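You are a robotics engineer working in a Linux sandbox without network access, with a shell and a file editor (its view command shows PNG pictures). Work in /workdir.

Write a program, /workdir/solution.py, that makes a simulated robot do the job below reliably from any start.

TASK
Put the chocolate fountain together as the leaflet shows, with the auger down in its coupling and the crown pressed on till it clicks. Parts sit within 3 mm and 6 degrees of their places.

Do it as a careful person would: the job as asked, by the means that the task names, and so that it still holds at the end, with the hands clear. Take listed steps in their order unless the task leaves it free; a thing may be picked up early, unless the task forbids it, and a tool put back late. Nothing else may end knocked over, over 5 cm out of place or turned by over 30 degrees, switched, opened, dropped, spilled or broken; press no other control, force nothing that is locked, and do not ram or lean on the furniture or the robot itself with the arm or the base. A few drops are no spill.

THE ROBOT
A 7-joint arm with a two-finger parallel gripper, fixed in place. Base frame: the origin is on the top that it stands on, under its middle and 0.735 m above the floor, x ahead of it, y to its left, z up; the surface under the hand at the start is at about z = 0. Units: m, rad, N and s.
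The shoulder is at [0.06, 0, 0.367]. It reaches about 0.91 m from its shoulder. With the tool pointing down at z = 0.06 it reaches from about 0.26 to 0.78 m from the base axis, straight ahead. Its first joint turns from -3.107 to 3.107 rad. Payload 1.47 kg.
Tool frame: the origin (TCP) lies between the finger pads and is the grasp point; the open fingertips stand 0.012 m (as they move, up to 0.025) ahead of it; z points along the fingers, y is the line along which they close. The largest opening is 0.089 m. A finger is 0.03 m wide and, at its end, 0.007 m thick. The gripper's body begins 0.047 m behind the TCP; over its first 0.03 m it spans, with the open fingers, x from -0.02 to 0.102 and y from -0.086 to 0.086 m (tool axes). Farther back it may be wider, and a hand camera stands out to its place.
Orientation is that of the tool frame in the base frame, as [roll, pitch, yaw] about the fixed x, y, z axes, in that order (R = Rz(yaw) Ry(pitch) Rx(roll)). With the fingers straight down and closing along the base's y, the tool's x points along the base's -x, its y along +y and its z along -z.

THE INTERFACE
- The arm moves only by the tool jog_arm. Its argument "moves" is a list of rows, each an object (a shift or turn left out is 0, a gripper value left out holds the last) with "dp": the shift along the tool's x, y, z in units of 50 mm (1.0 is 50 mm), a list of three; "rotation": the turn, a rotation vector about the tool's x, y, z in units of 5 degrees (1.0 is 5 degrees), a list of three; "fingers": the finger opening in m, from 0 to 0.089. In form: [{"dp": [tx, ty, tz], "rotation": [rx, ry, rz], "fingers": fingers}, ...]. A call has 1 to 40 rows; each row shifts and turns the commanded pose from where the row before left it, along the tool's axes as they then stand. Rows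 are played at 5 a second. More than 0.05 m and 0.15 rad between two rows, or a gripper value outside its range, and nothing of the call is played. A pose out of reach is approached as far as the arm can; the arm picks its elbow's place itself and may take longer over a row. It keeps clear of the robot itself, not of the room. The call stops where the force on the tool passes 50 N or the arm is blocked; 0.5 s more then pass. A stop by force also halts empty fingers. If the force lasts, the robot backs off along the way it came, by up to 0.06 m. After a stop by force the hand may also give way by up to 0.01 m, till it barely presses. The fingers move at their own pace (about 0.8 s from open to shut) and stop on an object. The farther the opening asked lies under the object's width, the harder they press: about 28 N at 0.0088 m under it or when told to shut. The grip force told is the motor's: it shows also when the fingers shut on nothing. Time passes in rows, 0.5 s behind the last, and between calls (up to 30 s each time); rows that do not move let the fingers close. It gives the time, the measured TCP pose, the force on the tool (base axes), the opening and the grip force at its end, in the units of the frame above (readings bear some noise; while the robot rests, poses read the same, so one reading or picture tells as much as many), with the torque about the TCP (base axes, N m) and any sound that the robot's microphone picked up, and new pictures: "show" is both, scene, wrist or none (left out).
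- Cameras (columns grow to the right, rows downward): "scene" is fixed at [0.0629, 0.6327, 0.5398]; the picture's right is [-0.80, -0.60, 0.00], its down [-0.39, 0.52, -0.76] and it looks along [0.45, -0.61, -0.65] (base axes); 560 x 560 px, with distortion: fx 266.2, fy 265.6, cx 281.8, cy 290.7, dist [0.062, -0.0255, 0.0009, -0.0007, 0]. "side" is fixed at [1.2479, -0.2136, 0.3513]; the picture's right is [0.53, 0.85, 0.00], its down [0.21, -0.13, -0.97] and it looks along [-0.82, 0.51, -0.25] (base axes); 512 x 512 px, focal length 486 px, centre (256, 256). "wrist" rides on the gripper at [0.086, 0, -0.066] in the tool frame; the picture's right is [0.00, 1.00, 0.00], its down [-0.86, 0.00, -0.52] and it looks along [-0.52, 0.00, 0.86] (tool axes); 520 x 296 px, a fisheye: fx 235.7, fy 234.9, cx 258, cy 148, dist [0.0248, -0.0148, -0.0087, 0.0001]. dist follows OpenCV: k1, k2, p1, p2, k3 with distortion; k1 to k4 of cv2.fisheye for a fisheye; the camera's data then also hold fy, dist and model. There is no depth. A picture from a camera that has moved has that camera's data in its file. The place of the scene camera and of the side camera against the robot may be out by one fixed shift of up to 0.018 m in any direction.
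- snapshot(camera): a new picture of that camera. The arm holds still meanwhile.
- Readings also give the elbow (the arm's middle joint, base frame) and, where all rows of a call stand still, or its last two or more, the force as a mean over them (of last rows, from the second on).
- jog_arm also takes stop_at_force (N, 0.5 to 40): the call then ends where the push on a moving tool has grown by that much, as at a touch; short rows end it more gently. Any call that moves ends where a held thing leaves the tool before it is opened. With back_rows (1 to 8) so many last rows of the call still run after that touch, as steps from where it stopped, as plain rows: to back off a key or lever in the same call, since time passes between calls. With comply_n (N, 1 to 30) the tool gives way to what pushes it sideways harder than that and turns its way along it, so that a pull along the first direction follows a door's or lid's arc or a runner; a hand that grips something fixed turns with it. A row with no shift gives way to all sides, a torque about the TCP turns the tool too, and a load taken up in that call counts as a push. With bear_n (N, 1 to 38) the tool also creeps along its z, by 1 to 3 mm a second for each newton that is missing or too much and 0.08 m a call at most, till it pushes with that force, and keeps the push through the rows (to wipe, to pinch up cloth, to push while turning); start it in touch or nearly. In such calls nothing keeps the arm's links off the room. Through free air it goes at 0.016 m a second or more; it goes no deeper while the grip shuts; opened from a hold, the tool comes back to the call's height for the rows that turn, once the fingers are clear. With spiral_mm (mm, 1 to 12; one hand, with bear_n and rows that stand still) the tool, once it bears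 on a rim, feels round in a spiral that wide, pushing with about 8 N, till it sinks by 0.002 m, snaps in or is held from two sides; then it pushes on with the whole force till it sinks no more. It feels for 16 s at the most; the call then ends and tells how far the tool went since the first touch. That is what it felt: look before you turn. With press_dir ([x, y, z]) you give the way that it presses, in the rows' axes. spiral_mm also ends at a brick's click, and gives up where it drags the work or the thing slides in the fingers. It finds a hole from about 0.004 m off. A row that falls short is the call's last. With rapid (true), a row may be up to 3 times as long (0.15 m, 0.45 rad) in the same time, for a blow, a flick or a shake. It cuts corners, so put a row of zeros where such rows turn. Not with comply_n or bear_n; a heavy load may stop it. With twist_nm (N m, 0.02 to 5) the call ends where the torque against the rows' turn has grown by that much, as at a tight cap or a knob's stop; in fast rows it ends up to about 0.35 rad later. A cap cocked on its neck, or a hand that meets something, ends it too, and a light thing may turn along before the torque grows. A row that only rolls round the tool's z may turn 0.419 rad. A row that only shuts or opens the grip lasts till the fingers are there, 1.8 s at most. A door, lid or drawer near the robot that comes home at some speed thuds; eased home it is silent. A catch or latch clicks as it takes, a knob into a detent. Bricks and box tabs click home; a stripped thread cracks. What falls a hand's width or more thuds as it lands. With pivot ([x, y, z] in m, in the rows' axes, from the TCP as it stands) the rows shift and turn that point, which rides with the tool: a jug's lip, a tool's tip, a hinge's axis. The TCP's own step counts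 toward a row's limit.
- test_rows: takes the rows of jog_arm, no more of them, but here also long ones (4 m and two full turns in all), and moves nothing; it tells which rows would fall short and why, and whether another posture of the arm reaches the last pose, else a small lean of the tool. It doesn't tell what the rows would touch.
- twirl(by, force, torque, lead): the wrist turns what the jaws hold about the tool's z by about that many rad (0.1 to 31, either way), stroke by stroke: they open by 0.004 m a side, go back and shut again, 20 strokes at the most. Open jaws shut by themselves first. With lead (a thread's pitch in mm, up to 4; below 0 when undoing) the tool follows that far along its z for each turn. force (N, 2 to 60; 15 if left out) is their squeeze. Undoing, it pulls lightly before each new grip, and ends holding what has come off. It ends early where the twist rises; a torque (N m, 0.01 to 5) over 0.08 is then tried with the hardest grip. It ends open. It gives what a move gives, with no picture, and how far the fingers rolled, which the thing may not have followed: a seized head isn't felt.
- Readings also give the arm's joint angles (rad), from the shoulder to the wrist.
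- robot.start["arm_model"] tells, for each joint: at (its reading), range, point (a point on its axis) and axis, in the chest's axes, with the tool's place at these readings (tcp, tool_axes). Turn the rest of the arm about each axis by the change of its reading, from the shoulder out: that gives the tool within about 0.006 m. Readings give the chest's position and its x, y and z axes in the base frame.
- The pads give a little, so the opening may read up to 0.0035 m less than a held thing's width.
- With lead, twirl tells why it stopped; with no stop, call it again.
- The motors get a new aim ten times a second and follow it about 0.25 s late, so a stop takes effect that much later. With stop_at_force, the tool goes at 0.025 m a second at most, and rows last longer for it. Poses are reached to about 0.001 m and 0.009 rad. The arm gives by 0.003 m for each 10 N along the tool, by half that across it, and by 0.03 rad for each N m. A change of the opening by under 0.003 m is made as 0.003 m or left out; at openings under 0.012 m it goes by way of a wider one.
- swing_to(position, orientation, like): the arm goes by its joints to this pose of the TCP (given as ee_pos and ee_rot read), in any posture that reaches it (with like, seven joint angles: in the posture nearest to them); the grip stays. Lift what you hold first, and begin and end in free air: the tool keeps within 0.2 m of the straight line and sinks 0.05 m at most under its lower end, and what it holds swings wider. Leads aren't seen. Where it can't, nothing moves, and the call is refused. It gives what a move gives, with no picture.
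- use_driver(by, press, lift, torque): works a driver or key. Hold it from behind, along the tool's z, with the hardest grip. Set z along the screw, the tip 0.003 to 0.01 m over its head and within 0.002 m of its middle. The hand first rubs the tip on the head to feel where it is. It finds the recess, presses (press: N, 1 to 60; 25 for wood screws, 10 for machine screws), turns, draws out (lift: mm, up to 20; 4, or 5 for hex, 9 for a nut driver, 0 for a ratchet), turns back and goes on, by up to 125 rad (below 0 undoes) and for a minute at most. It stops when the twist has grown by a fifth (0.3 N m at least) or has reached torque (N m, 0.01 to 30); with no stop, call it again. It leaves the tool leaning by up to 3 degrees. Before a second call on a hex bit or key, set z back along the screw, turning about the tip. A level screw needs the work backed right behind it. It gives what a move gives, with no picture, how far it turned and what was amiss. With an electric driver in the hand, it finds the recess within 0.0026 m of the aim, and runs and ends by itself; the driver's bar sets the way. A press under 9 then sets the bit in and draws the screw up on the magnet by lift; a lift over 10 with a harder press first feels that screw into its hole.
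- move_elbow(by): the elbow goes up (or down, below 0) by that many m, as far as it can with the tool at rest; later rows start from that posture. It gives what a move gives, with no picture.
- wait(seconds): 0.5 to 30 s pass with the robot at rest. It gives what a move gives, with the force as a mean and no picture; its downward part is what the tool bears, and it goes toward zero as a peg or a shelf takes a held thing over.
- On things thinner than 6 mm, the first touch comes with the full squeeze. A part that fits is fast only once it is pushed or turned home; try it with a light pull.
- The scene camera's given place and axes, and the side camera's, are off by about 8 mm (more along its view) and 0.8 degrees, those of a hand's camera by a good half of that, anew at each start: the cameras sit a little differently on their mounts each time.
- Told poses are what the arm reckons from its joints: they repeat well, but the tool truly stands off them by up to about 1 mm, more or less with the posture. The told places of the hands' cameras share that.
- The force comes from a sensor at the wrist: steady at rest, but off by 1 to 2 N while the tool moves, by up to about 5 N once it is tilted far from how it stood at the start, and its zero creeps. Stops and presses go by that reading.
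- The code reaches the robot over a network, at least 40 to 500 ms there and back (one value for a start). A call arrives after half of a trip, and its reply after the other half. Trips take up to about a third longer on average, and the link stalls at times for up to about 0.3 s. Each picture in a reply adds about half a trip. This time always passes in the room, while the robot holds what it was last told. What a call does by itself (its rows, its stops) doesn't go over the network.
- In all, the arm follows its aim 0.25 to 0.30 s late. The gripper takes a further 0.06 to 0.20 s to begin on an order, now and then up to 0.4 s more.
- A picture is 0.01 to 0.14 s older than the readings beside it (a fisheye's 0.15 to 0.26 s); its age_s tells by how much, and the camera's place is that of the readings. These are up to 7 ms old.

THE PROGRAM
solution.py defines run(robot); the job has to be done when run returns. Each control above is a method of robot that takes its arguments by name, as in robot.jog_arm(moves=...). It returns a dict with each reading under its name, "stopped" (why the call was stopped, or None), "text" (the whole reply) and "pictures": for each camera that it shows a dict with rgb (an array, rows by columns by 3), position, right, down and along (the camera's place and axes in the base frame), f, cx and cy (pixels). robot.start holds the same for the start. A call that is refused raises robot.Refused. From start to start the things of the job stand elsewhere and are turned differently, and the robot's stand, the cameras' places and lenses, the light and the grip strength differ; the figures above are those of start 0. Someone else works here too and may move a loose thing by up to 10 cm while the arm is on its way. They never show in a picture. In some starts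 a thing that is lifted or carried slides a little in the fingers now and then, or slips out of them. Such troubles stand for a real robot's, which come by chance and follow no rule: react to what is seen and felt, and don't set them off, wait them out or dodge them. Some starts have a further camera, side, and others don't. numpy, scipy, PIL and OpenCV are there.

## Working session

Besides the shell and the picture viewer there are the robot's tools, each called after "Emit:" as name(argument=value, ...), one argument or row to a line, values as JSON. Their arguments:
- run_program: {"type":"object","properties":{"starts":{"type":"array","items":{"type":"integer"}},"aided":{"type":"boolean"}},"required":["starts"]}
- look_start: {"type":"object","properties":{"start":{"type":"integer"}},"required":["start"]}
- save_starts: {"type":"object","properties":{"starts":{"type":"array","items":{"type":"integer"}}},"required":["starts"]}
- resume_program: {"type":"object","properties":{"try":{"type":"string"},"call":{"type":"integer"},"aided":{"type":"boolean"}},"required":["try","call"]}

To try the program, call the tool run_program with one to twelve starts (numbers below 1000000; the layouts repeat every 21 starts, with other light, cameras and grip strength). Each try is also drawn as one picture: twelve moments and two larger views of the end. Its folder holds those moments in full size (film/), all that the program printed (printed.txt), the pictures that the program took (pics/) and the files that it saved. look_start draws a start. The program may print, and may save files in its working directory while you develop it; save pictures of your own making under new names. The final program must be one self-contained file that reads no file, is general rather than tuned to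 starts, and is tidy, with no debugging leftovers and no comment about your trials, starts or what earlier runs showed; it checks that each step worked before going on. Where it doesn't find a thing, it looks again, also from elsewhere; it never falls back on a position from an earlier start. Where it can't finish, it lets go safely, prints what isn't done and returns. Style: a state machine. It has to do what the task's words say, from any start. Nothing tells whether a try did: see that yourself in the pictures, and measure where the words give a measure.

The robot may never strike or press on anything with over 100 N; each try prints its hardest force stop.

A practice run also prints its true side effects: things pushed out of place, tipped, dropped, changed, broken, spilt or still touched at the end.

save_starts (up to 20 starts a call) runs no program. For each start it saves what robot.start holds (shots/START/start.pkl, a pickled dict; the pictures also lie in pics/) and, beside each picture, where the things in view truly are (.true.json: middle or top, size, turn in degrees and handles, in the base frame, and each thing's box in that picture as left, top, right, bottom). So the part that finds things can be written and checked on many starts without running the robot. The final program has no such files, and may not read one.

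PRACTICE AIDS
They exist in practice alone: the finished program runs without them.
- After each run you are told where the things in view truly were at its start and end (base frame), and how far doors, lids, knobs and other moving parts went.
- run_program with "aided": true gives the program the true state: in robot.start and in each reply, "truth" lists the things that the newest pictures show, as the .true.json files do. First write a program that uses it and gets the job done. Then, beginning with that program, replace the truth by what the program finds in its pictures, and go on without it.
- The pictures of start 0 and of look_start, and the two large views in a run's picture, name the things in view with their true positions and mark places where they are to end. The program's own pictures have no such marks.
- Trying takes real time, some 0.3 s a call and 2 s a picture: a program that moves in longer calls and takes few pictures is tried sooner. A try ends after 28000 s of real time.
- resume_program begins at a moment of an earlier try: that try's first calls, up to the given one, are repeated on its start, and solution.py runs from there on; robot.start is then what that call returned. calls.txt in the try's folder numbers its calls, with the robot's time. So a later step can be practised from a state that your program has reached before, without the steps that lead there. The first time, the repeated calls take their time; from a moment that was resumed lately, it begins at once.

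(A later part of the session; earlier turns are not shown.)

```bash
cd /workdir && cat src/20_arm.py
```

```text
# ---------------------------------------------------------------- the arm and the room

OPEN = 0.089
FELL_SHORT = "it fell short"
PAD_HALF_WIDTH = 0.015
CAMERA_IN_TOOL = np.array([0.086, 0.0, -0.066])
# Balls (x, y, z, radius in tool axes) that cover the gripper's body, its rear box and the camera.
HAND_BALLS = np.array(
    [(0, y, z, r) for y in (-0.027, 0, 0.027) for z, r in ((-0.069, 0.027), (-0.1, 0.031), (-0.135, 0.036))]
    + [(-0.045, y, z, 0.015) for y in (-0.009, 0.009) for z in (-0.089, -0.11)]
    + [(0.09, 0, -0.081, 0.022), (0.06, 0, -0.1, 0.009), (0, 0, -0.175, 0.04)])
NO_LOAD = np.zeros((0, 4))
PLATE = np.array([[-0.15, -0.128, 0.065], [0.137, 0.222, 0.103]])
ROBOT_POSTS = [(0.06, 0.0, 0.066, 0.0, 0.43), (-0.11, 0.18, 0.04, 0.0, 1.2)]


def fingertip(gap):
    """How far the fingertips stand ahead of the TCP; they swing forward as they close."""
    return 0.012 + np.sqrt(0.055 ** 2 - (0.0355 - (OPEN - gap) / 2) ** 2) - 0.042


def finger_balls(gap):
    """Balls over both fingers, from their tips to their linkage."""
    finger = [(x, r, back, r) for x in (-0.011, 0, 0.011) for back, r in ((0.003, 0.004), (0.014, 0.004), (0.03, 0.005))]
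    finger += [(0, 0.005, 0.047, 0.012), (0, 0.024, 0.064, 0.014)]
    return np.array([(x, side * (gap / 2 + out), fingertip(gap) - back, r)
                     for side in (-1, 1) for x, out, back, r in finger])


class Chain:
    """Kinematics of the arm for many postures at once."""

    def __init__(self, start):
        model, chest = start["arm_model"], np.array(start["chest position"])
        self.zero = np.array(model["at"])
        self.low, self.high = np.array(model["range"]).T
        self.low[5] = 0.05  # The wrist always bends the same way, so that no move has to flip it.
        self.points = np.array(model["point"]) + chest
        self.axes = np.array(model["axis"]) / np.linalg.norm(model["axis"], axis=1)[:, None]
        self.tcp = np.array(model["tcp"]) + chest
        self.tool = Rotation.from_matrix(np.array(model["tool_axes"]).T).as_matrix()
        self.shoulder = self.points[0]

    def forward(self, joints):
        """TCP, tool axes, joint points and joint axes of each posture."""
        joints = np.atleast_2d(joints)
        rot, shift = np.tile(np.eye(3), (len(joints), 1, 1)), np.zeros((len(joints), 3))
        points, axes = [], []
        for point, axis, angle in zip(self.points, self.axes, (joints - self.zero).T):
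            points.append(rot @ point + shift)
            axes.append(rot @ axis)
            rot = rot @ turn(np.outer(angle, axis))
            shift = points[-1] - rot @ point
        return rot @ self.tcp + shift, rot @ self.tool, np.stack(points, 1), np.stack(axes, 1)

    def solve(self, places, axes, seeds, rounds=30):
        """Postures near the seeds, with the third joint kept, and whether each reaches its pose."""
        joints = np.array(seeds, float)
        for _ in range(rounds):
            tcp, tool, points, joint_axes = self.forward(joints)
            error = np.hstack([places - tcp, 0.3 * turn_vector(axes @ tool.transpose(0, 2, 1))])
            columns = np.concatenate([np.cross(joint_axes, tcp[:, None] - points), 0.3 * joint_axes], 2)
            columns[:, 2] = 0
            normal = columns.transpose(0, 2, 1) @ columns + 5e-5 * np.eye(6)
            step = (columns @ np.linalg.solve(normal, error[..., None]))[..., 0]
            step /= np.maximum(1, np.abs(step).max(1, keepdims=True) / 0.5)
            joints = np.clip(joints + step, self.low + 0.05, self.high - 0.05)
        return joints, np.linalg.norm(error, axis=1) < 5e-4

    def seeds(self, place):
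        """Postures to start from: with the elbow up, and with the elbow out to either side."""
        way = bearing(place - self.shoulder)
        wrists = (0, 0.9, 0), (1.2, 0.9, 1), (-1.2, 0.9, -1), (0, 1.2, 2.4), (0, 1.2, -2.4)
        return ([(way, 0.4, 0, 1.8, *wrist) for wrist in wrists]
                + [(way - 0.9 * side, 0.9, side, 2.1, -side, 1.3, roll) for side in (-1, 1) for roll in (-2.3, 0, 2.3)])

    def strain(self, joints):
        """A cost that grows near the joints' limits and with a stretched elbow."""
        room = np.minimum(joints - self.low, self.high - joints).min(-1)
        return 4 * np.maximum(0, 0.4 - room) + 3 * np.maximum(0, 0.95 - joints[..., 3])

    @staticmethod
    def link_balls(tool, points, axes):
        """Balls over the wrist (the first three), the forearm and the elbow."""
        wrist, knee = points[:, 4], points[:, 6] - 0.097 * tool[:, :, 2]
        centres = [(knee + points[:, 6]) / 2, knee, wrist]
        centres += [wrist - back * axes[:, 4] for back in (0.06, 0.12, 0.18, 0.24, 0.3)] + [points[:, 3]]
        return np.stack(centres, 1), np.array([0.042, 0.048, 0.065, 0.06, 0.052, 0.052, 0.055, 0.06, 0.075])


def post_gaps(centres, posts):
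    """Distances from points to the nearest of some upright cylinders (x, y, radius, foot, top)."""
    if not posts:
        return np.full(centres.shape[:-1], 1.0)
    x, y, radius, foot, top = np.array(posts).T
    side = np.hypot(centres[..., :1] - x, centres[..., 1:2] - y) - radius
    above = np.maximum(centres[..., 2:] - top, foot - centres[..., 2:])
    outside = np.hypot(np.maximum(side, 0), np.maximum(above, 0))
    return (outside + np.minimum(np.maximum(side, above), 0)).min(-1)


def plate_gap(centres):
    """Distances from points to the plate that the robot stands on, which overhangs the table."""
    beyond = np.maximum(PLATE[0] - centres, centres - PLATE[1])
    return np.linalg.norm(np.maximum(beyond, 0), axis=-1) + np.minimum(beyond.max(-1), 0)


@dataclass
class Room:
    """What the arm has to keep clear of."""
    posts: list
    work: list
    leaflet: tuple = None

    def gaps(self, centres, with_work=True):
        gaps = post_gaps(centres, self.posts + (self.work if with_work else []))
        gaps = np.minimum(gaps, plate_gap(centres))
        if self.leaflet is not None:
            foot, back = self.leaflet
            depth, z = (centres - foot) @ back, centres[..., 2]
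            board = np.maximum(0.45 * z - 0.89 * depth, z - 0.275)
            gaps = np.minimum(gaps, np.minimum(board, 0.24 - depth))
        return gaps


@dataclass
class Plan:
    """A route of tool poses and the posture in which it begins."""
    cost: float
    route: list
    joints: np.ndarray


class Arm:
    """Moves the robot and plans clear ways for it."""

    def __init__(self, robot):
        self.robot, self.chain = robot, Chain(robot.start)
        self.load, self.sounds = NO_LOAD, []
        self.read(robot.start)
        self.aim = self.place, self.axes

    def read(self, reply):
        self.reply = reply
        self.place = np.array(reply["ee_pos"])
        self.axes = Rotation.from_euler("xyz", reply["ee_rot"]).as_matrix()
        self.joints = np.array(reply["joint angles"])
        self.gap = reply["finger_gap"]
        self.sounds += [reply["heard"]] if "heard" in reply else []

    # ---- planning

    def clearance(self, joints, room, gap=None, load=None, at_work=False):
        """The least free room of each posture. At work, the hand may touch what it works on."""
        tcp, tool, points, axes = self.chain.forward(joints)
        links, link_radii = self.chain.link_balls(tool, points, axes)
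        balls = np.vstack([HAND_BALLS, finger_balls(gap or self.gap), self.load if load is None else load])
        hand = tcp[:, None] + balls[:, :3] @ tool.transpose(0, 2, 1)
        lifted = len(HAND_BALLS) if at_work else len(balls)
        gaps = [room.gaps(links) - link_radii, links[..., 2] - link_radii,
                post_gaps(links[:, :3], ROBOT_POSTS) - link_radii[:3],
                post_gaps(links, ROBOT_POSTS[1:]) - link_radii,
                room.gaps(hand, not at_work) - balls[:, 3], post_gaps(hand, ROBOT_POSTS) - balls[:, 3],
                (hand[..., 2] - balls[:, 3] - TRAY_RIM)[:, :lifted]]
        return np.hstack(gaps).min(1)

    def plans(self, routes, room, costs=0.0, **hand):
        """The ways to follow one of the routes (lists of tool poses), best first.

        The hand's balls are a little generous: at work they may overlap a thing, as a last resort.
        """
        seeds = np.array([self.chain.seeds(route[0][0]) for route in routes])
        which = np.repeat(np.arange(len(routes)), seeds.shape[1])
        joints = seeds.reshape(-1, 7)
        cost = np.broadcast_to(costs, len(routes))[which].astype(float)
        free, strain, first = np.ones(len(which)), np.zeros(len(which)), None
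        for stage in range(len(routes[0])):
            places = np.array([routes[k][stage][0] for k in which])
            axes = np.array([routes[k][stage][1] for k in which])
            before = joints
            joints, good = self.chain.solve(places, axes, joints, 15 if stage else 35)
            free = np.minimum(free, self.clearance(joints, room, **hand))
            strain = np.maximum(strain, self.chain.strain(joints))
            if stage:
                good &= (free > -0.004) & (np.abs(joints - before).max(1) < 0.9)
            else:
                good &= free > 0.003
                first, cost = joints, cost + 40 * np.maximum(0, 0.015 - free)
            which, joints, cost, free, strain, first = (v[good] for v in (which, joints, cost, free, strain, first))
            if not len(which):
                return []
        cost += strain + 60 * np.maximum(0, 0.025 - free) + 600 * np.maximum(0, 0.004 - free)
        cost += 0.5 * np.abs(first[:, 2]) + 0.06 * np.abs(first - self.joints).sum(1)
        plans = {}
        for k in np.argsort(cost):
            plans.setdefault((which[k], *np.round(first[k], 1)), Plan(cost[k], routes[which[k]], first[k]))
        return list(plans.values())

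    def ladder(self, joints, room):
        """Postures that take the tool up step by step, aside where things or the arm's reach are in the way."""
        shifts = np.array([rise * UP + side * level(angle) for rise, side in ((0.05, 0.025), (0.05, 0.05), (0.03, 0.06))
                           for angle in around(10)] + [0.05 * UP])
        rungs = [joints]
        for _ in range(7):
            tcp, tool, _, _ = self.chain.forward(rungs[-1])
            seeds = np.tile(rungs[-1], (len(shifts), 1))
            found, good = self.chain.solve(tcp + shifts, np.repeat(tool, len(shifts), 0), seeds, 15)
            if not good.any():
                break
            free = np.minimum(self.clearance(found, room), self.clearance((found + seeds) / 2, room))
            cost = 100 * np.maximum(0, 0.03 - free) + self.chain.strain(found) + 0.5 * np.abs(found - seeds).max(1)
            cost += 3 * np.hypot(shifts[:, 0], shifts[:, 1]) - 15 * shifts[:, 2]
            rungs.append(found[good][cost[good].argmin()])
        return rungs

    def way_to(self, goal, room):
        """Postures that lead to the goal, as low and as few as the things in the way allow."""
        ends = np.array([self.joints, goal])
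        end_places, end_free = self.chain.forward(ends)[0], self.clearance(ends, room)

        def spare(start, end):
            joints = np.linspace(start, end, 3 + int(np.abs(end - start).max() / 0.05))
            from_ends = np.linalg.norm(self.chain.forward(joints)[0][:, None] - end_places, axis=2)
            return (self.clearance(joints, room) - np.minimum(0.025, (end_free - 0.002 + 0.2 * from_ends).min(1))).min()

        if spare(*ends) >= 0:
            return [goal]
        ups, downs = self.ladder(self.joints, room), self.ladder(goal, room)
        best = -1.0, None
        for i, j in sorted(np.ndindex(len(ups), len(downs)), key=sum):
            best = max(best, (spare(ups[i], downs[j]), ups[:i + 1] + downs[j::-1]), key=lambda entry: entry[0])
            if best[0] >= 0:
                break
        rungs, way, at = best[1], [], 0
        while at < len(rungs) - 1:
            ahead = next((k for k in range(len(rungs) - 1, at + 1, -1) if spare(rungs[at], rungs[k]) >= 0), at + 1)
            if spare(rungs[at], rungs[ahead]) < -0.012:
                raise NoWay("there is no clear way for the arm")
            at = ahead
            way.append(rungs[at])
        return way

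    # ---- moving

    def begin(self, plans, room):
        """Goes to the beginning of the first plan that the robot can carry out, and returns that plan."""
        for plan in plans[:8]:
            try:
                self.travel(plan.joints, room)
            except NoWay:
                continue
            if len(plan.route) == 1 or self.can_follow(plan.route[1:]):
                return plan
        raise NoWay("the arm has no posture for it")

    def travel(self, goal, room):
        """Swings to a posture, in legs short enough to stay on the checked way."""
        for corner in self.way_to(goal, room):
            start = self.joints
            tcp = self.chain.forward(np.linspace(start, corner, 9))[0]
            bow = np.linalg.norm(tcp - np.linspace(tcp[0], tcp[-1], 9), axis=1).max()
            sag = min(tcp[0, 2], tcp[-1, 2]) - tcp[:, 2].min()
            legs = 1 + int(np.sqrt(max(bow / 0.08, sag / 0.025)))
            for joints in np.linspace(start, corner, legs + 1)[1:]:
                self.swing(joints)

    def swing(self, joints):
        tcp, tool, _, _ = self.chain.forward(joints)
        try:
            reply = self.robot.swing_to(position=tcp[0].tolist(), like=joints.tolist(),
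                                        orientation=Rotation.from_matrix(tool[0]).as_euler("xyz").tolist())
        except self.robot.Refused as refusal:
            raise NoWay(f"the arm refused a swing: {refusal}") from None
        self.read(reply)
        self.aim = tcp[0], tool[0]
        if reply["stopped"]:
            self.aim = self.place, self.axes
            raise Trouble(f"a swing was stopped: {reply['stopped']}")

    @staticmethod
    def row(start, end):
        return {"dp": (start[1].T @ (end[0] - start[0]) / 0.05).tolist(),
                "rotation": (np.degrees(turn_vector(start[1].T @ end[1])) / 5).tolist()}

    def rows_to(self, place, axes, step):
        shift, spin = place - self.aim[0], turn_vector(self.aim[1].T @ axes)
        count = 1 + int(max(np.linalg.norm(shift) / step, np.linalg.norm(spin) / 0.1))
        poses = [(self.aim[0] + shift * s, self.aim[1] @ turn(spin * s)) for s in np.linspace(0, 1, count + 1)]
        return [self.row(a, b) for a, b in zip(poses, poses[1:])]

    def can_follow(self, poses):
        """Asks the robot whether it could jog through these poses from here."""
        poses = [self.aim] + list(poses)
        reply = self.robot.test_rows(moves=[self.row(a, b) for a, b in zip(poses, poses[1:])])
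        return "would fall short" not in reply

    def jog(self, rows, **options):
        self.read(self.robot.jog_arm(moves=rows, show="none", **options))
        return self.reply["stopped"]

    def move(self, place, axes=None, step=0.03, **options):
        """A straight move; returns why it was stopped, or None."""
        axes = self.aim[1] if axes is None else axes
        rows = self.rows_to(place, axes, max(step, np.linalg.norm(place - self.aim[0]) / 38))
        stopped = self.jog(rows, **options)
        if not stopped and np.linalg.norm(self.place - place) > 0.003:
            stopped = FELL_SHORT
        self.aim = (self.place, self.axes) if stopped else (np.array(place), axes)
        return stopped

    def go(self, place, axes=None, **options):
        """A straight move through free air. After a press, the first try may only take up the arm's give."""
        axes = self.aim[1] if axes is None else axes
        stopped = self.move(place, axes, **options)
        if stopped == FELL_SHORT:
            stopped = self.move(place, axes, **options)
        if stopped:
            raise Trouble(f"a move was stopped: {stopped}")

    def shift(self, by, **options):
        return self.move(self.aim[0] + by, **options)

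    def fingers(self, gap):
        self.jog([{"fingers": float(np.clip(gap, 0, OPEN))}] * 2)

    def rest(self, seconds=0.5):
        self.read(self.robot.wait(seconds=seconds))

    def bring(self, point, target, axes=None, within=0.0004, tries=3):
        """Brings a point that rides with the tool to a target, against the play of the joints."""
        axes = self.aim[1] if axes is None else axes
        self.go(target - axes @ point, axes, step=0.015)
        for _ in range(tries):
            error = target - self.place - self.axes @ point
            if np.hypot(error[0], error[1]) < within and abs(error[2]) < 0.001:
                break
            self.go(self.aim[0] + 0.7 * error)

    def bear(self, force, aside=0 * UP, **options):
        """Presses straight down with a force, while the tool shifts aside."""
        place, axes = self.aim
        rows = [self.row(self.aim, (place + aside / 3, axes))] * 3 + [{}] * 3
        stopped = self.jog(rows, bear_n=force, press_dir=(axes.T @ -UP).tolist(), **options)
        self.aim = self.place, self.axes
        return stopped
```

```bash
cd /workdir && cat src/30_job.py
```

```text
# ---------------------------------------------------------------- the job

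LOOKING_DOWN = np.radians(31)
SURVEY_SPOTS = [(0.38, -0.07), (0.35, -0.33), (0.45, 0.22), (0.55, -0.15)]
IN_FINGERS = (0.0004, 0.0004, 0.004, 0.03, 0.03)
ON_AXIS = (0.0007, 0.0007, 0.008, 0.02, 0.02)
TWISTS = np.radians([0, 7, -7, 16, -16, 28, -28, 42])
HEADINGS = 36
LIFT = 0.031
MOST_VISITS = 9


@dataclass
class Hold:
    """How a part sits in the fingers: its foot and its axes (z up, x along its square) in tool axes."""
    part: Part
    foot: np.ndarray
    frame: np.ndarray

    @classmethod
    def planned(cls, part, lean):
        """The hold in which the lowest corner of the leaning pads is at the part's grip depth."""
        frame, slope = tool_axes(0, lean).T, np.tan(abs(lean)) + 1e-6
        inward = np.clip(0.002 * (1 / slope - slope), -0.004, PAD_HALF_WIDTH)
        side = 1 if lean >= 0 else -1
        grip = np.array([-side * PAD_HALF_WIDTH, 0, fingertip(part.width)]) + side * inward * frame[:, 0]
        return cls(part, grip - (part.shape.height - part.depth) * frame[:, 2], frame)

    def tool_pose(self, foot, frame):
        axes = frame @ self.frame.T
        return foot - axes @ self.foot, axes

    def body(self, place, axes):
        return Body(self.part.shape, place + axes @ self.foot, axes @ self.frame[:, 2])

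    def balls(self):
        shape, size = self.part.shape, min(0.012, self.part.shape.radius)
        heights = np.linspace(size, shape.height - size, 2 + int(shape.height / 0.03))
        centres = np.array([(shape.radius - size) * level(a) + z * UP for z in heights for a in around(16)])
        return np.column_stack([self.foot + centres @ self.frame.T, np.full(len(centres), size + 0.001)])


class Job:
    """The state machine. Each state is a method that returns the next state.

    survey -> see_fountain -> grasp -> carry -> seat -> inspect -> grasp ... -> press_crown -> finish.
    A state that fails raises Trouble; `recover` then leads through put_back, review or search to a new grasp.
    """

    def __init__(self, robot):
        self.robot, self.arm = robot, Arm(robot)
        self.mount, self.sightings = np.zeros(6), []
        self.axis, self.leaflet = None, None
        self.shaft_turn, self.shaft_seen_at = 0.0, None
        self.loose, self.home = {}, None
        self.fitted, self.clicked = 0, False
        self.hold, self.way_out = None, None
        self.setbacks = 0

    def run(self):
        state, visits = self.survey, Counter()
        while state:
            visits[state, self.fitted] += 1
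            if visits[state, self.fitted] > MOST_VISITS:
                state = self.finish
            try:
                state = state()
            except (Trouble, self.robot.Refused) as trouble:
                print(f"{state.__name__}, {self.part.name}: {trouble}")
                state = None if state == self.finish else self.recover(state)

    # ---- what is known

    @property
    def part(self):
        return LEAFLET_ORDER[min(self.fitted, len(LEAFLET_ORDER) - 1)]

    @property
    def fountain(self):
        return Body(FOUNTAINS[self.fitted], self.axis)

    @property
    def held(self):
        return self.hold.body(self.arm.place, self.arm.axes)

    def others(self):
        return [body for name, body in self.loose.items() if name != self.part.name]

    def room(self, work=None):
        """The things on the table; `work` is the part or the fountain that the hand may come close to."""
        layers = [Body(part.shape, self.axis + part.seat * UP) for part in LEAFLET_ORDER[:self.fitted]]
        fountain = [(*self.axis[:2], 0.085, 0.0, 0.06), (*self.axis[:2], 0.063, 0.0, 0.076), (*self.axis[:2], 0.008, 0.0, 0.1)]
        fountain += [post for body in layers for post in body.posts()]
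        own = self.loose[self.part.name].posts() if self.part.name in self.loose and not self.hold else []
        rest = [post for body in self.others() for post in body.posts()]
        if work == "fountain":
            return Room(rest, fountain + own, self.leaflet)
        on_fountain = own and flat_distance(own[0], self.axis) < 0.06
        return Room(rest, fountain + own, self.leaflet) if on_fountain else Room(rest + fountain, own, self.leaflet)

    def gripping(self):
        return abs(self.arm.gap - self.part.width) < 0.006

    def check_grip(self):
        if not self.gripping():
            raise Trouble("it is not in the fingers")

    # ---- looking

    def picture(self):
        self.arm.rest()
        picture = self.robot.snapshot(camera="wrist")["pictures"]["wrist"]
        return View(picture, self.arm.place, self.arm.axes, self.arm.gap, self.mount)

    def look(self, target, distance, room, facing=None, unlike=(), slant=0.0):
        """A picture from over a target, if possible facing one way, and turned against some other pictures."""
        routes, costs = [], []
        for lean in np.radians([0, 15, 30]):
            for heading in around(16) + (facing or 0.0):
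                axes = tool_axes(heading, LOOKING_DOWN + lean)
                eye = target + distance * (UP - np.tan(lean + 0.12) * level(heading))
                routes.append([(eye - axes @ CAMERA_IN_TOOL, axes)])
                alike = sum(max(0, 1 + np.cos(heading - bearing(view.axes[:, 0]))) for view in unlike)
                askew = 0 if facing is None else abs(wrap(heading - facing, np.pi))
                costs.append(3 * abs(lean - slant) + 0.3 * alike + 2 * askew)
        if self.arm.gap < OPEN - 0.004:
            self.arm.fingers(OPEN)
        self.arm.begin(self.arm.plans(routes, room, costs), room)
        return self.picture()

    def look_twice(self, target, distance):
        first = self.look(target + 0.03 * UP, distance, self.room())
        return [first, self.look(target + 0.03 * UP, distance + 0.06, self.room(), unlike=[first] * 2)]

    def learn_mount(self, views, bodies):
        """Works out how the camera sits from the places at which these pictures show the same things."""
        for reach in (0.016, 0.005):
            found = [(view, name, spot(view, body.shape, body.foot, reach, most=1))
                     for view in views for name, body in bodies.items() if steep(view, body.top)]
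            self.sightings = [entry for entry in found if entry[2].match > CLEAR_MATCH]
            if len(self.sightings) < 8:
                raise Trouble("too few things show clearly")
            self.mount = calibrate(self.sightings, self.mount)
            for view in views:
                view.remount(self.mount)

    def name_parts(self, views, reach):
        """Finds the loose parts that are still missing, the big ones first."""
        for part in sorted(LEAFLET_ORDER[self.fitted:], key=lambda part: -part.shape.radius):
            if part.name not in self.loose:
                body = find(views, part.shape, self.axis + TRAY_FLOOR * UP, reach, [self.fountain, *self.loose.values()])
                self.loose.update({part.name: body} if body else {})

    # ---- states: finding things

    def survey(self):
        """Finds the base, the leaflet and the parts from above."""
        high, low = (Room([(0.45, 0.0, 1.2, -1.0, top)], []) for top in (0.29, 0.18))
        self.arm.shift(max(0.0, 0.4 - self.arm.place[2]) * UP)
        for x, y in SURVEY_SPOTS:
            first = self.look(np.array([x, y, 0.0]), 0.62, high, facing=0.0)
            base = spot(first, BASE, np.array([x, y, 0.0]), 0.5)
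            if base.match > GOOD_MATCH:
                break
        else:
            raise Trouble("the base is not to be seen")
        self.axis, views = at_height(base.foot, 0), [first]
        leaflet = find_leaflet(first, self.axis)
        for _ in range(2):
            views.append(self.look(self.axis, 0.5, high, facing=leaflet and bearing(leaflet[1])))
            faced, leaflet = leaflet, find_leaflet(views[-1], self.axis) or leaflet
            if faced:
                break
        if leaflet is None:
            raise Trouble("the leaflet is not to be seen")
        self.leaflet = low.leaflet = leaflet
        along = np.cross(leaflet[1], UP)
        for way in (-0.26, 0.26):
            views.append(self.look(self.axis + way * along - 0.02 * leaflet[1], 0.37, low, unlike=views[1:]))
        rough = {"base": base}
        for part in (BASIN, LARGE, MEDIUM, SIEVE, SMALL, CROWN, COUPLING):
            rough[part.name] = best_of(spot(view, part.shape, self.axis + TRAY_FLOOR * UP, 0.45) for view in views[-2:])
        self.learn_mount(views, rough)
        self.loose = {}
        self.name_parts(views[1:], 0.5)
        for way in (-0.16, 0.16, 0.32, -0.32):
            if len(self.loose) < len(LEAFLET_ORDER) - self.fitted:
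                views.append(self.look(self.axis + way * along, 0.44, low, unlike=views[2:]))
                self.name_parts(views[1:], 0.55)
        missing = [part.name for part in LEAFLET_ORDER[self.fitted:] if part.name not in self.loose]
        if missing:
            raise Trouble(f"not to be seen: {', '.join(missing)}")
        self.learn_mount(views, {"base": base, **self.loose})
        self.axis = at_height(spot(views[1], BASE, self.axis, 0.02).foot, 0)
        return self.see_fountain

    def see_fountain(self):
        """Measures where the fountain stands and how its shaft is turned."""
        shape, views, places = FOUNTAINS[self.fitted], [], []
        for _ in range(6):
            view = self.look(self.fountain.top, 0.135, self.room(), unlike=views[-1:] * 2)
            body = spot(view, shape, self.axis, 0.015)
            if body.match < GOOD_MATCH or flat_distance(body.foot, self.axis) > 0.012:
                self.find_fountain()
                views, places = [], []
                continue
            views.append(view)
            places.append(body.foot)
            self.axis = at_height(np.median(places, 0), 0)
            if len(views) == 3 or self.fitted > 2:
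                self.see_shaft(views)
                return self.next_step()
        raise Trouble("the fountain does not show clearly")

    def see_shaft(self, views):
        """Measures how the square shaft, or the square hole of the coupling on it, is turned."""
        turns = [square_turn(view, self.fountain.top, 0.0055 if self.fitted < 2 else 0.007) for view in views]
        self.shaft_turn = min(turns, key=lambda angle: np.abs(wrap(np.array(turns) - angle, np.pi / 2)).sum())
        self.shaft_seen_at = self.axis

    def find_fountain(self):
        """Looks for the fountain from farther off, after it has been moved."""
        self.arm.shift(0.1 * UP)
        for distance in (0.36, 0.48):
            body = find(self.look_twice(self.axis, distance), FOUNTAINS[self.fitted], self.axis, distance / 2)
            if body:
                self.axis = at_height(body.foot, 0)
                return
        raise Trouble("the fountain is not to be seen")

    def search(self):
        """Looks for the part around its last known place, then along both trays."""
        last = self.loose.pop(self.part.name).foot if self.part.name in self.loose else self.axis
        along = np.cross(self.leaflet[1], UP)
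        for middle in (at_height(last, 0), *(self.axis + way * along for way in (0, -0.28, 0.28))):
            views = self.look_twice(middle, 0.3)
            body = find(views, self.part.shape, middle + TRAY_FLOOR * UP, 0.3, [self.fountain, *self.others()])
            if body:
                self.loose[self.part.name] = body
                return self.grasp
        raise Trouble("it is not to be seen")

    # ---- states: fitting a part

    def next_step(self):
        if self.fitted < len(LEAFLET_ORDER):
            return self.grasp if self.part.name in self.loose else self.search
        return self.finish if self.clicked else self.press_crown

    def seat_plans(self, hold):
        """Ways to look at the fountain past or through the held part, and to lower that onto its seat."""
        part, below = hold.part, self.fountain
        hover = self.axis + (part.entry + 0.028) * UP
        lead = below.placed(below.shape.points[below.shape.points[:, 2] >= min(below.shape.points[:, 2].max(), part.entry)])
        routes, offset = [], None
        for angle in self.shaft_turn + around(4) if part.square else around(24):
            frame = turn(angle * UP)
            place, axes = hold.tool_pose(hover, frame)
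            ahead = np.cross(UP, axes[:, 1])
            if offset is None:
                offsets = np.arange(-0.06, 0.031, 0.003)
                hidden = [Body(part.shape, hover + shift * ahead).hides(place + axes @ CAMERA_IN_TOOL + shift * ahead, lead)
                          for shift in offsets]
                offset = offsets[np.argmin(np.convolve(np.mean(hidden, 1), [1, 1, 1], "same")[1:-1]
                                           + 4 * np.abs(offsets[1:-1])) + 1]
            stops = [self.axis + z * UP for z in np.linspace(hover[2], part.seat, 3)]
            routes.append([hold.tool_pose(foot, frame) for foot in [hover + offset * ahead, *stops]])
        return self.arm.plans(routes, self.room("fountain"), gap=part.width, load=hold.balls(), at_work=True)

    def grasp_plans(self, body):
        """Ways to take the part, each with its hold, that leave a way to put it on the fountain."""
        part, options = self.part, []
        for rank, lean in enumerate(np.radians(part.leans)):
            if options and options[0][0].cost < 0.3 * rank:
                break
            hold = Hold.planned(part, lean)
            onward = self.seat_plans(hold)
            poses = [hold.tool_pose(body.foot, body.frame @ turn(angle * UP)) for angle in around(HEADINGS)]
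            for along_fingers in (False, True) if onward else ():
                routes = [[(place + (part.depth + 0.04) * (-axes[:, 2] if along_fingers else body.up), axes),
                           (place, axes), (place + LIFT * body.up, axes)] for place, axes in poses]
                cost = 0.3 * (rank + along_fingers) + onward[0].cost + self.attempt_bias(HEADINGS)
                cost += [4 * self.hidden_share(body, route[:2]) for route in routes]
                plans = self.arm.plans(routes, self.room(), cost, gap=part.opening, at_work=True)
                options = sorted(options + [(plan, hold) for plan in plans[:4]], key=lambda option: option[0].cost)
        return options

    def hidden_share(self, body, poses):
        """How much of a body's top the other parts would hide from the camera in the worse of some tool poses."""
        points = body.top + np.array([0.012 * level(angle) for angle in around(6)])
        tall = [other for other in self.others() if other.top[2] > body.top[2] + 0.02]
        return max([other.hides(place + axes @ CAMERA_IN_TOOL, points).mean() for place, axes in poses for other in tall],
                   default=0.0)

    def attempt_bias(self, count):
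        """A small cost on each heading that changes with every setback, so that a new try differs."""
< truncated 36 characters >cks, 1) * np.cos(around(count) + 2.4 * self.setbacks)

    def grasp(self):
        """Takes the part, looking at it from before the fingers, between them and after they close."""
        part, arm, known = self.part, self.arm, self.loose[self.part.name]
        arm.fingers(part.opening)
        options = self.grasp_plans(known)
        plan = arm.begin([plan for plan, _ in options], self.room())
        hold, axes = next(hold for option, hold in options if option is plan), plan.route[0][1]

        view = self.picture()
        body = spot(view, part.shape, at_height(known.top, known.foot[2]), 0.03, self.others(), 5, part is AUGER)
        if body.match < 0.8 * GOOD_MATCH:
            raise Trouble("it is not where it was")
        self.loose[part.name] = body
        if flat_distance(body.top, known.top) > 0.007 or angle_between(body.up, known.up) > np.radians(3):
            return self.grasp
        square = square_turn(view, at_height(body.foot, TRAY_RIM), 0.15, "teal") if part is AUGER else 0.0
        self.way_out = plan.route[0][0] - plan.route[1][0]
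        grip = hold.foot + part.shape.height * hold.frame[:, 2]
        arm.go(body.top - axes @ grip + self.way_out, axes)
        arm.go(body.top - axes @ grip + 0.003 * UP, step=0.01, stop_at_force=7)

        view = self.picture()
        body = fit(view, body, window=5)
        if body.match < 0.7 * GOOD_MATCH or flat_distance(body.top, self.loose[part.name].top) > 0.003:
            raise Trouble("it has moved")
        square = square_turn(view, body.top, 0.007) if part is COUPLING else square
        arm.bring(grip, body.top, within=0.001, tries=1)
        arm.fingers(part.width - 0.012)

        view = self.picture()
        self.check_grip()
        centred = Body(part.shape, body.foot - arm.axes[:, 1] * (arm.axes[:, 1] @ (body.top - arm.place)), body.up)
        gripped = fit(view, centred, (0.001, 0.001, 1e-6, 1e-6, 1e-6))
        self.take_hold(gripped if gripped.match > GOOD_MATCH else centred, body.frame @ turn(square * UP))
        if flat_distance(body.foot, self.axis) > 0.06:
            self.home = self.held.foot, square
        return self.lift

    def take_hold(self, body, frame):
        arm = self.arm
        self.hold = Hold(self.part, arm.axes.T @ (body.foot - arm.place), arm.axes.T @ frame)
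        arm.load = self.hold.balls()

    def under_plate(self, foot):
        """Whether the part, lifted straight up from there, would catch under the robot's plate."""
        shape = self.part.shape
        return shape.height < PLATE[0, 2] and plate_gap(at_height(foot, PLATE[:, 2].mean())) < shape.radius + 0.008

    def way_clear_of_plate(self, foot):
        """The shortest level shift that takes a low part out from under the robot's plate."""
        radius, room = self.part.shape.radius, self.room()
        shifts = np.array([length * level(angle) for length in np.arange(0, 0.08, 0.005) for angle in around(16)])
        gaps = [room.gaps(at_height(foot, z) + shifts, with_work=False) - radius for z in (0.02, PLATE[:, 2].mean())]
        return shifts[np.argmax(np.minimum(np.min(gaps, 0), 0.012) - 0.1 * np.linalg.norm(shifts, axis=1))]

    def lift(self):
        """Lifts the part clear and checks how it sits in the fingers."""
        arm, held = self.arm, self.held
        if flat_distance(held.foot, self.axis) < 0.06:
            arm.go(arm.aim[0] + (self.part.entry + 0.02 - held.foot[2]) * UP, stop_at_force=15)
        else:
            top = arm.aim[0][2] + LIFT
            if self.under_plate(held.foot):
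                arm.go(arm.aim[0] + 0.013 * UP)
                arm.go(arm.aim[0] + self.way_clear_of_plate(held.foot), step=0.015)
            arm.go(arm.aim[0] + (top - arm.aim[0][2]) * held.up, step=0.012)
        self.way_out = None
        if self.check_hold(self.picture()) and self.setbacks < 3:
            raise Trouble("it slid in the fingers")
        return self.carry

    def check_hold(self, view):
        """Measures the part in the fingers again; tells whether it has slid."""
        self.check_grip()
        before = self.held
        fits = [fit(view, before, IN_FINGERS, window=4, start=-drop * UP) for drop in (0, 0.004, 0.008)]
        body = max(fits, key=lambda body: body.match + MATCH_NOISE * (abs(body.top[2] - before.top[2]) < 0.0028))
        if body.match < 0.7 * GOOD_MATCH or angle_between(body.up, before.up) > np.radians(4):
            raise Trouble("it has turned in the fingers")
        slid = body.top[2] < before.top[2] - 0.0028 or flat_distance(body.top, before.top) > 0.0015
        body = Body(before.shape, before.foot + slid * (body.top - before.top), before.up)
        if self.part is AUGER and flat_distance(body.foot, self.axis) > 0.1:
            body = leaning(view, body)
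        self.take_hold(body, tipping(before.up, body.up) @ self.arm.axes @ self.hold.frame)
        return slid

    def carry(self):
        """Takes the part over the fountain and looks at both."""
        plan = self.arm.begin(self.seat_plans(self.hold), self.room("fountain"))
        view = self.picture()
        self.check_hold(view)
        seen = self.fountain_past_part(view)
        if seen.match < GOOD_MATCH or self.part.square and flat_distance(seen.foot, self.shaft_seen_at) > 0.02:
            raise Trouble("the fountain is not where it was")
        moved, self.axis = flat_distance(seen.foot, self.axis), at_height(seen.foot, 0)
        if moved > 0.005:
            return self.carry
        self.arm.go(*plan.route[1])
        return self.seat

    def fountain_past_part(self, view):
        """The fountain as it shows past the held part. The basin leaves just the shaft to be seen, through its hole."""
        if self.part is BASIN:
            return Body(BASE, self.axis, match=painted(view, self.fountain, SHAFT_PAINT))
        seen = refit(view, self.fountain, [self.held])
        if seen.match > CLEAR_MATCH:
            return seen
        elsewhere = spot(view, self.fountain.shape, self.axis, 0.12, [self.held], most=8)
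        return elsewhere if elsewhere.match > seen.match + MATCH_NOISE else seen

    def lower(self, seat, entry, twists):
        """Lowers the held part onto a seat. Where it sticks, it feels for the hole and is turned a little."""
        arm, foot, start = self.arm, self.hold.foot, self.arm.aim[1]
        for twist in twists:
            arm.bring(foot, at_height(seat, entry + 0.005), turn(twist * UP) @ start)
            for _ in range(3):
                arm.shift((seat[2] - 0.003 - self.held.foot[2]) * UP, step=0.003, stop_at_force=4)
                self.check_grip()
                left = self.held.foot[2] - seat[2]
                if left < 0.005:
                    if left > 0.0015:
                        arm.bear(7)
                    return
                arm.bear(8, spiral_mm=3)
                self.check_grip()
                if self.held.foot[2] - seat[2] > left - 0.002 or flat_distance(self.held.foot, seat) > (0.006 if self.part.square else 0.012):
                    break
            arm.go(arm.aim[0] + (entry + 0.005 - self.held.foot[2]) * UP, stop_at_force=15)
        raise Trouble("it does not go down to its seat")

    def let_go(self):
        arm, part = self.arm, self.part
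        self.loose[part.name] = Body(part.shape, self.held.foot)
        arm.fingers(part.width + 0.015)
        self.hold, arm.load = None, NO_LOAD
        self.way_out = -0.06 * arm.axes[:, 2] if part in (SIEVE, LARGE, MEDIUM, SMALL) else (part.depth + 0.03) * UP
        self.withdraw()

    def withdraw(self):
        way_out, self.way_out = self.way_out, None
        if way_out is not None:
            self.arm.shift(way_out, step=0.02)

    def seat(self):
        part = self.part
        self.arm.sounds.clear()
        self.lower(self.axis + part.seat * UP, part.entry, TWISTS if part.square else [0.0, 0.0])
        self.let_go()
        return self.inspect

    def in_place(self, body):
        return abs(body.foot[2] - self.part.seat) < 0.0055 and angle_between(body.up, UP) < np.radians(5)

    def on_axis(self, view, heights):
        """The part as it shows best on the fountain's axis, tried at several heights."""
        fits = [fit(view, Body(self.part.shape, self.axis + z * UP), ON_AXIS, [self.fountain], window=4) for z in heights]
        body = max(fits, key=lambda body: body.match + MATCH_NOISE * self.in_place(body))
        body.match *= painted(view, body, body.shape.paint[:1])
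        return body

    def count_in(self, views):
        """Takes the part as fitted."""
        self.loose.pop(self.part.name, None)
        self.fitted, self.setbacks = self.fitted + 1, 0
        if self.part is AUGER:
            self.see_shaft(views)
        return self.next_step()

    def inspect(self):
        """Checks in a picture that the part sits where the leaflet shows it."""
        view = self.picture()
        whole = refit(view, Body(FOUNTAINS[self.fitted + 1], self.axis))
        if whole.match > GOOD_MATCH:
            self.axis = at_height(whole.foot, 0)
            body = self.on_axis(view, [self.part.seat, self.part.seat + 0.012])
            if body.match > GOOD_MATCH and self.in_place(body):
                return self.count_in([view])
        return self.review

    def press_crown(self):
        """Presses in the crown's cup with the fingers nearly shut, harder and harder, till it clicks."""
        arm, gap = self.arm, 0.012
        arm.fingers(gap)
        tips, crown = fingertip(gap) * UP, Body(CROWN.shape, self.axis + CROWN.seat * UP)
        routes = [[(crown.top + (fingertip(gap) + z) * UP, tool_axes(heading, 0)) for z in (0.035, -0.016)]
                  for heading in around(12)]
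        room = self.room("fountain")
        arm.begin(arm.plans(routes, room, self.attempt_bias(len(routes)), at_work=True), room)
        seen = refit(self.picture(), crown)
        if seen.match < GOOD_MATCH or flat_distance(seen.foot, self.axis) > 0.005:
            raise Trouble("the crown is not where it was")
        self.way_out = 0.05 * UP
        arm.bring(tips, seen.top - 0.002 * UP, within=0.0006)
        if not arm.shift(-0.018 * UP, step=0.002, stop_at_force=3):
            raise Trouble("the fingers missed the crown")
        touch = arm.place
        for force in (10, 18, 26, 32, 38):
            if "snap" in arm.sounds or flat_distance(arm.place, touch) > 0.006:
                break
            arm.bear(force, at_height(touch - arm.place, 0))
        else:
            if "snap" not in arm.sounds:
                arm.shift(-0.002 * UP, step=0.0005)
        self.clicked = "snap" in arm.sounds
        if not self.clicked:
            raise Trouble("the crown did not click")
        self.withdraw()
        return self.see_fountain

    # ---- states: after a setback

    def recover(self, state):
        """Chooses how to go on after a state has failed."""
        self.setbacks += 1
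        if self.clicked:
            return self.finish
        if self.fitted == len(LEAFLET_ORDER):
            self.fitted -= 1
            self.loose[CROWN.name] = Body(CROWN.shape, self.axis + CROWN.seat * UP)
        if self.hold and not self.gripping():
            self.loose[self.part.name] = Body(self.part.shape, at_height(self.held.foot, TRAY_FLOOR))
            self.hold, self.arm.load, self.way_out = None, NO_LOAD, self.way_out if state == self.lift else 0.03 * UP
        if self.hold:
            return self.put_back
        if state == self.survey:
            return self.survey
        return self.back_off

    def back_off(self):
        """Opens the fingers, draws them away and looks at things anew."""
        self.arm.fingers(max(self.arm.gap, self.part.opening))
        self.withdraw()
        last = self.loose.get(self.part.name)
        return self.review if last is None or flat_distance(last.foot, self.axis) < 0.13 else self.search

    def put_back(self):
        """Stands the held part where it came from, to take it anew."""
        part, arm, (home, square) = self.part, self.arm, self.home
        entry = SOCKET_TOP if part is AUGER else home[2] + 0.01
        away = flat_distance(self.held.foot, home) > 0.08
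        if flat_distance(self.held.foot, self.axis) < 0.03:
            arm.go(arm.aim[0] + max(0.0, part.entry + 0.02 - self.held.foot[2]) * UP, stop_at_force=15)
        if self.under_plate(home):
            home = home + self.way_clear_of_plate(home)
        if away:
            angles = square + around(4) if part is AUGER else around(24)
            routes = [[self.hold.tool_pose(at_height(home, z), turn(angle * UP)) for z in (entry + 0.025, home[2])]
                      for angle in angles]
            arm.begin(arm.plans(routes, self.room(), at_work=True), self.room())
        if part is AUGER:
            before = self.hold.frame[:, 2]
            self.check_hold(self.picture())
            if angle_between(before, self.hold.frame[:, 2]) > 0.01:
                return self.carry
            self.lower(home, entry, TWISTS)
        else:
            arm.go(arm.aim[0] + at_height(home - self.held.foot, 0))
            arm.shift((home[2] - 0.004 - self.held.foot[2]) * UP, step=0.004, stop_at_force=4)
        self.let_go()
        self.loose[part.name].foot[2] = home[2]
        return self.see_fountain if away else self.grasp

    def review(self):
        """Looks from two sides whether the part is on the fountain: in its place, or stuck above it."""
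        part, views = self.part, []
        for _ in range(2):
            views.append(self.look(self.axis + (part.entry + part.shape.height) * UP, 0.14, self.room(),
                                   unlike=views * 2, slant=np.radians(15)))
        whole = best_of(spot(view, shape, self.axis, 0.1) for view in views for shape in FOUNTAINS[self.fitted:][:2])
        if whole.match < GOOD_MATCH:
            return self.see_fountain
        self.axis = at_height(whole.foot, 0)
        first, second = (self.on_axis(view, np.arange(part.seat, part.entry + 0.012, 0.006)) for view in views)
        if first.match + second.match < 2 * CLEAR_MATCH or abs(first.foot[2] - second.foot[2]) > 0.006:
            return self.search
        self.loose[part.name] = best_of([first, second])
        return self.count_in(views) if self.in_place(self.loose[part.name]) else self.grasp

    def finish(self):
        """Lets go, takes the hand clear and tells how things stand."""
        undone = [part.name for part in LEAFLET_ORDER[self.fitted:]]
        if undone or not self.clicked:
            print("Not done:", ", ".join([f"the {name} is not fitted" for name in undone] or ["the crown has not clicked"]))
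        else:
            print("The fountain is together and its crown has clicked.")
        if self.hold and self.gripping():
            self.arm.shift(-self.held.foot[2] * UP, step=0.005, stop_at_force=4)
            self.let_go()
        self.withdraw()
        self.arm.shift(0.04 * UP)


def run(robot):
    Job(robot).run()
```

```bash
cd /workdir && cat dev/logwrap.py dev/sum.sh dev/feas2.py dev/lib.py && ls dev runs
```

```text
# ======== development logging ========
np.set_printoptions(precision=4,suppress=True,linewidth=200)
import pickle,builtins,traceback,time as _time
LOGF=open('log.txt','w')
def log(*a,**k): builtins.print(*a,**k,file=LOGF,flush=True)
def print(*a): builtins.print(*[str(x)[:160] for x in a]); log('PRINT',*a)
NAMES={'chocolate fountain base':'base','fountain basin':'basin','drive coupling':'drive coupling','auger':'auger','fountain tower':'tower','lump sieve':'lump sieve','large tier':'large tier','medium tier':'medium tier','small tier':'small tier','fountain crown':'crown','chocolate fountain leaflet':'leaflet'}
def mm(v): return np.round(np.array(v)*1000,1).tolist()
class Log:
    def __init__(s,r): s.r=r; s.start=r.start; s.Refused=r.Refused; s.T={}; s.n=0; s.job=None; s.inh=None; s.q=None; s.state=''; s.t=0; s.tr(r.start)
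    def foot(s,n):
        t=s.T[n]; return np.array([*t['centre'][:2],t['foot_top_z'][0]])
    def tr(s,o):
        J=s.job; held=J.part.name if J and J.hold else None
        if not held: s.inh=None
        for t in o.get('truth') or []:
            if t['name'] in NAMES:
                n=NAMES[t['name']]; old=s.T.get(n); s.T[n]=t
                if n==held:
                    c=J.arm.axes.T@(np.array(t['centre'])-J.arm.place) if 'ee_pos' not in o else Rotation.from_euler('xyz',o['ee_rot']).as_matrix().T@(np.array(t['centre'])-o['ee_pos'])
                    if s.inh is not None and np.linalg.norm(c-s.inh)>0.0028: log('EVENT inhand',n,s.n,s.t,mm(c-s.inh),'tilt',t['tilt'],t['centre'],'gap',o.get('finger_gap'),o.get('stopped')); s.inh=c
                    if s.inh is None: s.inh=c
                elif old is not None and np.linalg.norm(np.array(old['centre'])-t['centre'])>0.0035: log('EVENT moved',n,s.n,s.t,old['centre'],t['centre'],old['yaw'],t['yaw'],t['tilt'],'tcp',o.get('ee_pos'))
    def __getattr__(s,n):
        def f(**k):
            try: o=getattr(s.r,n)(**k)
            except s.Refused as e:
                log('  REFUSED',n,s.q,'->',np.array(k.get('like',[])),np.array(k.get('position',[])),e); raise
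            s.n+=1; s.t=o.get('t',s.t); s.tr(o); s.q=o.get('joint angles',s.q)
            known=('t','ee_pos','ee_rot','force','mean force','wrist_torque','finger_gap','grasp_force','joint angles','elbow','chest position','chest axes','stopped','text','pictures','truth','taken',"joints allow a turn about the tool's z of")
            ex={a:b for a,b in o.items() if a not in known and not a.startswith('stopped in') and a!='every row is in reach'}
            opt={a:b for a,b in k.items() if a not in('moves','show','position','orientation','like','press_dir')}
            if n=='swing_to': opt=np.round(s.q,2).tolist(),'dq %.2f'%np.abs(np.array(s.q)-k['like']).max()
            if n=='snapshot':
                a=s.job.arm; pickle.dump(dict(pic=o['pictures']['wrist'],p=a.place,R=a.axes,gap=a.gap,truth=dict(s.T),mount=s.job.mount),open(f'{s.n:03d}_{s.state}_{s.job.part.name.split()[-1] if s.job.part.name.split()[-1]!="tier" else s.job.part.name.split()[0]}.pkl','wb')); log(f'  #{s.n} snap')
            elif 'ee_pos' in o: log(f"  #{s.n} {n[:5]} {opt or ''} t{o['t']} p{o['ee_pos']} F{o['force']} g{o['finger_gap']}",(o['stopped'] or '')[:60],ex or '')
            elif ex: log(f'  #{s.n}',n,ex)
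            return o
        return f
def _wrap(name):
    f=getattr(Job,name)
    def g(self):
        r=self.robot; r.state=name; part=self.part.name; log('STATE',name,part,'t',r.t,'#',r.n,'cpu %.0f'%_time.process_time())
        try: return f(self)
        finally:
            if r.T and self.axis is not None and 'base' in r.T:
                msg=['axis',mm((self.axis-r.foot('base'))[:2])]
                if name in('survey',): msg+=[{k:mm((b.foot-r.foot(k))[:2]) for k,b in self.loose.items() if k in r.T},'mount',mm(self.mount)]
                if name=='see_fountain': msg+=['turn %.1f'%wrap(np.degrees(self.shaft_turn)-r.T['base']['yaw'],90)]
                if self.hold and part in r.T:
                    h=self.held; msg+=['held',mm((h.foot+h.top)/2-r.T[part]['centre']),'tilt',r.T[part]['tilt']]
                    if self.part.square: msg+=['sq %.1f'%wrap(np.degrees(bearing(self.arm.axes@self.hold.frame[:,0]))-r.T[part]['yaw'],90)]
                if name in('inspect','review','press_crown') and part in r.T: msg+=['foot',mm(r.foot(part)-at_height(r.foot('base'),0)),'tilt',r.T[part]['tilt']]
                log('  ERR',name,part,*msg)
    g.__name__=name; setattr(Job,name,g)
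for _n in 'survey see_fountain search grasp lift carry seat inspect press_crown back_off put_back review finish'.split():
    if hasattr(Job,_n): _wrap(_n)
def run(robot):
    r=Log(robot); r.job=Job(r)
    try: r.job.run()
    except Exception: log(traceback.format_exc()); builtins.print(traceback.format_exc()[-600:])
#!/bin/sh
cd /workdir
for d in runs/$1_start*; do echo "== $d"; grep -E "^(PRINT|EVENT|  REFUSED|Traceback)" $d/log.txt | grep -vE "EVENT moved crown|has clicked" | grep -vE "EVENT inhand.*None$" | cut -c1-${2:-170} | head -${3:-8}; done
exec(open('dev/why.py').read().split("if __name__")[0])
for s in map(int,sys.argv[1:]):
    J=job(s); a=J.arm; row=[]; t0=time.time()
    def to(plans,room):
        for k,p in enumerate(plans[:8]):
            try: w=a.way_to(p.joints,room)
            except NoWay: continue
            qs=[a.joints]+w; c=a.clearance(np.vstack([np.linspace(x,y,20) for x,y in zip(qs,qs[1:])]),room).min()
            a.joints=p.joints; return p,'%s%d:%.0f'%('!%d '%k if k else '',len(w),1000*c)
        return None,'FAIL'
    def jog(pl,ax):
        tcp,tool,_,_=a.chain.forward(a.joints)
        for x in np.linspace(tcp[0],pl,4)[1:]: q,g=a.chain.solve(x[None],ax[None],a.joints[None]); a.joints=q[0]
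        return '' if g[0] else 'SHORT'
    for n,p in P.items():
        b=J.loose[p.name]; a.gap=p.opening; o=J.grasp_plans(b)
        pl,m=to([x[0] for x in o],J.room())
        if pl is None: row.append(n+' FAIL'); del J.loose[p.name]; J.fitted+=1; continue
        h=next(h for x,h in o if x is pl); m+=jog(*pl.route[1]); J.hold=h; a.load=h.balls(); a.gap=p.width
        sh=J.way_clear_of_plate(b.foot) if p.shape.height<PLATE[0,2] and plate_gap(at_height(b.foot,0.08))<p.shape.radius+0.008 else 0*UP
        m+=jog(pl.route[1][0]+0.031*UP+sh,pl.route[1][1])
        sp,m2=to(J.seat_plans(h),J.room('fountain')); row.append('%s %s>%s'%(n[:3],m,m2))
        if sp: jog(sp.route[-1][0]+(-0.06*sp.route[-1][1][:,2] if n in('sieve','large','medium','small') else (p.depth+.03)*UP),sp.route[-1][1])
        J.hold=None; a.load=NO_LOAD; del J.loose[p.name]; J.fitted+=1
    print(s,'%.0fs'%(time.time()-t0),'|'.join(row),flush=True)
import glob,pickle,time,sys
for _f in sorted(glob.glob('/workdir/src/*.py')): exec(compile(open(_f).read(),_f,'exec'))
sys.path.insert(0,'/workdir'); from mont import mont
np.set_printoptions(precision=2,suppress=True,linewidth=200)
P=dict(basin=BASIN,coupling=COUPLING,auger=AUGER,tower=TOWER,sieve=SIEVE,large=LARGE,medium=MEDIUM,small=SMALL,crown=CROWN)
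SH={'base':BASE,**{k:p.shape for k,p in P.items()}}
def load(f,mount=np.zeros(6)):
    d=pickle.load(open(f,'rb')); v=View(d['pic'],d['p'],d['R'],d['gap'],mount); v.T=d['truth']; v.name=f; v.rgb=d['pic']['rgb']; return v
def tfoot(v,n): t=v.T[n]; return np.array([*t['centre'][:2],t['foot_top_z'][0]])
def draw(v,bodies,others=(),scale=3,crop=None,gain=1.0):
    im=cv2.resize(np.clip(v.rgb[:,:,::-1]*gain,0,255).astype(np.uint8),None,fx=scale,fy=scale,interpolation=cv2.INTER_CUBIC)
    for b in bodies:
        pts=b.foot+b.shape.points@b.frame.T; seen=v.shows(pts,[b,*others])
        for p,s in zip(v.project(pts),seen): cv2.circle(im,tuple(np.round((p+.5)*scale-.5).astype(int).tolist()),1 if s else 0,(0,255,0) if s else (0,0,255),-1)
    if crop is not None:
        c=np.round(v.project(bodies[0].top)*scale).astype(int); im=cv2.copyMakeBorder(im,*[crop]*4,cv2.BORDER_CONSTANT); c=np.clip(c,0,[520*scale,296*scale]); im=im[c[1]:c[1]+2*crop,c[0]:c[0]+2*crop].copy()
    return im
TN={'coupling':'drive coupling','sieve':'lump sieve','large':'large tier','medium':'medium tier','small':'small tier'}
def load2(f):
    d=pickle.load(open(f,'rb')); v=View(d['pic'],d['p'],d['R'],d['gap'],d['mount']); v.T=dict(d['truth']); v.name=f; v.rgb=d['pic']['rgb']
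    for k,n in TN.items():
        if n in v.T: v.T[k]=v.T[n]
    return v
def label(im,t): cv2.putText(im,t,(4,16),0,0.5,(0,255,255),1); return im
def grid(ims,cols,out='/tmp/a.png'):
    ims=list(ims)+[0*ims[0]]*(-len(ims)%cols); cv2.imwrite(out,np.vstack([np.hstack(ims[i:i+cols]) for i in range(0,len(ims),cols)]))
dev:
cal011.pkl
cam.py
e1.py
e2.py
e3.py
e4.py
e5.py
feas.py
feas2.py
fing.py
geo1.py
geo2.py
geo3.py
geo4.py
kin0.py
lay.py
lib.py
lib0.py
logwrap.py
m1.py
m_common.py
mk.sh
mount011.pkl
rel.py
seat.py
sub.py
sum.sh
sv.py
t1.py
t2.py
t3.py
t4.py
tv1.py
tv2.py
tv3.py
tv4.py
tv5.py
v1.py
v10.py
v11.py
v2.py
v3.py
v4.py
v5.py
v6.py
v7.py
v8.py
v9.py
why.py
why2.py

runs:
004_start1
005_start1
006_start1
007_start0
008_start0
009_start0
010_start0
011_start1
011_start2
011_start3
011_start5
011_start6
011_start7
012_start18
013_start0
013_start5
014_start1
014_start18
014_start3
014_start5
015_start1
015_start10
015_start11
015_start12
015_start18
015_start4
015_start8
015_start9
016_start13
016_start14
016_start15
016_start16
016_start17
016_start19
016_start2
016_start20
016_start4
016_start6
016_start7
016_start8
```

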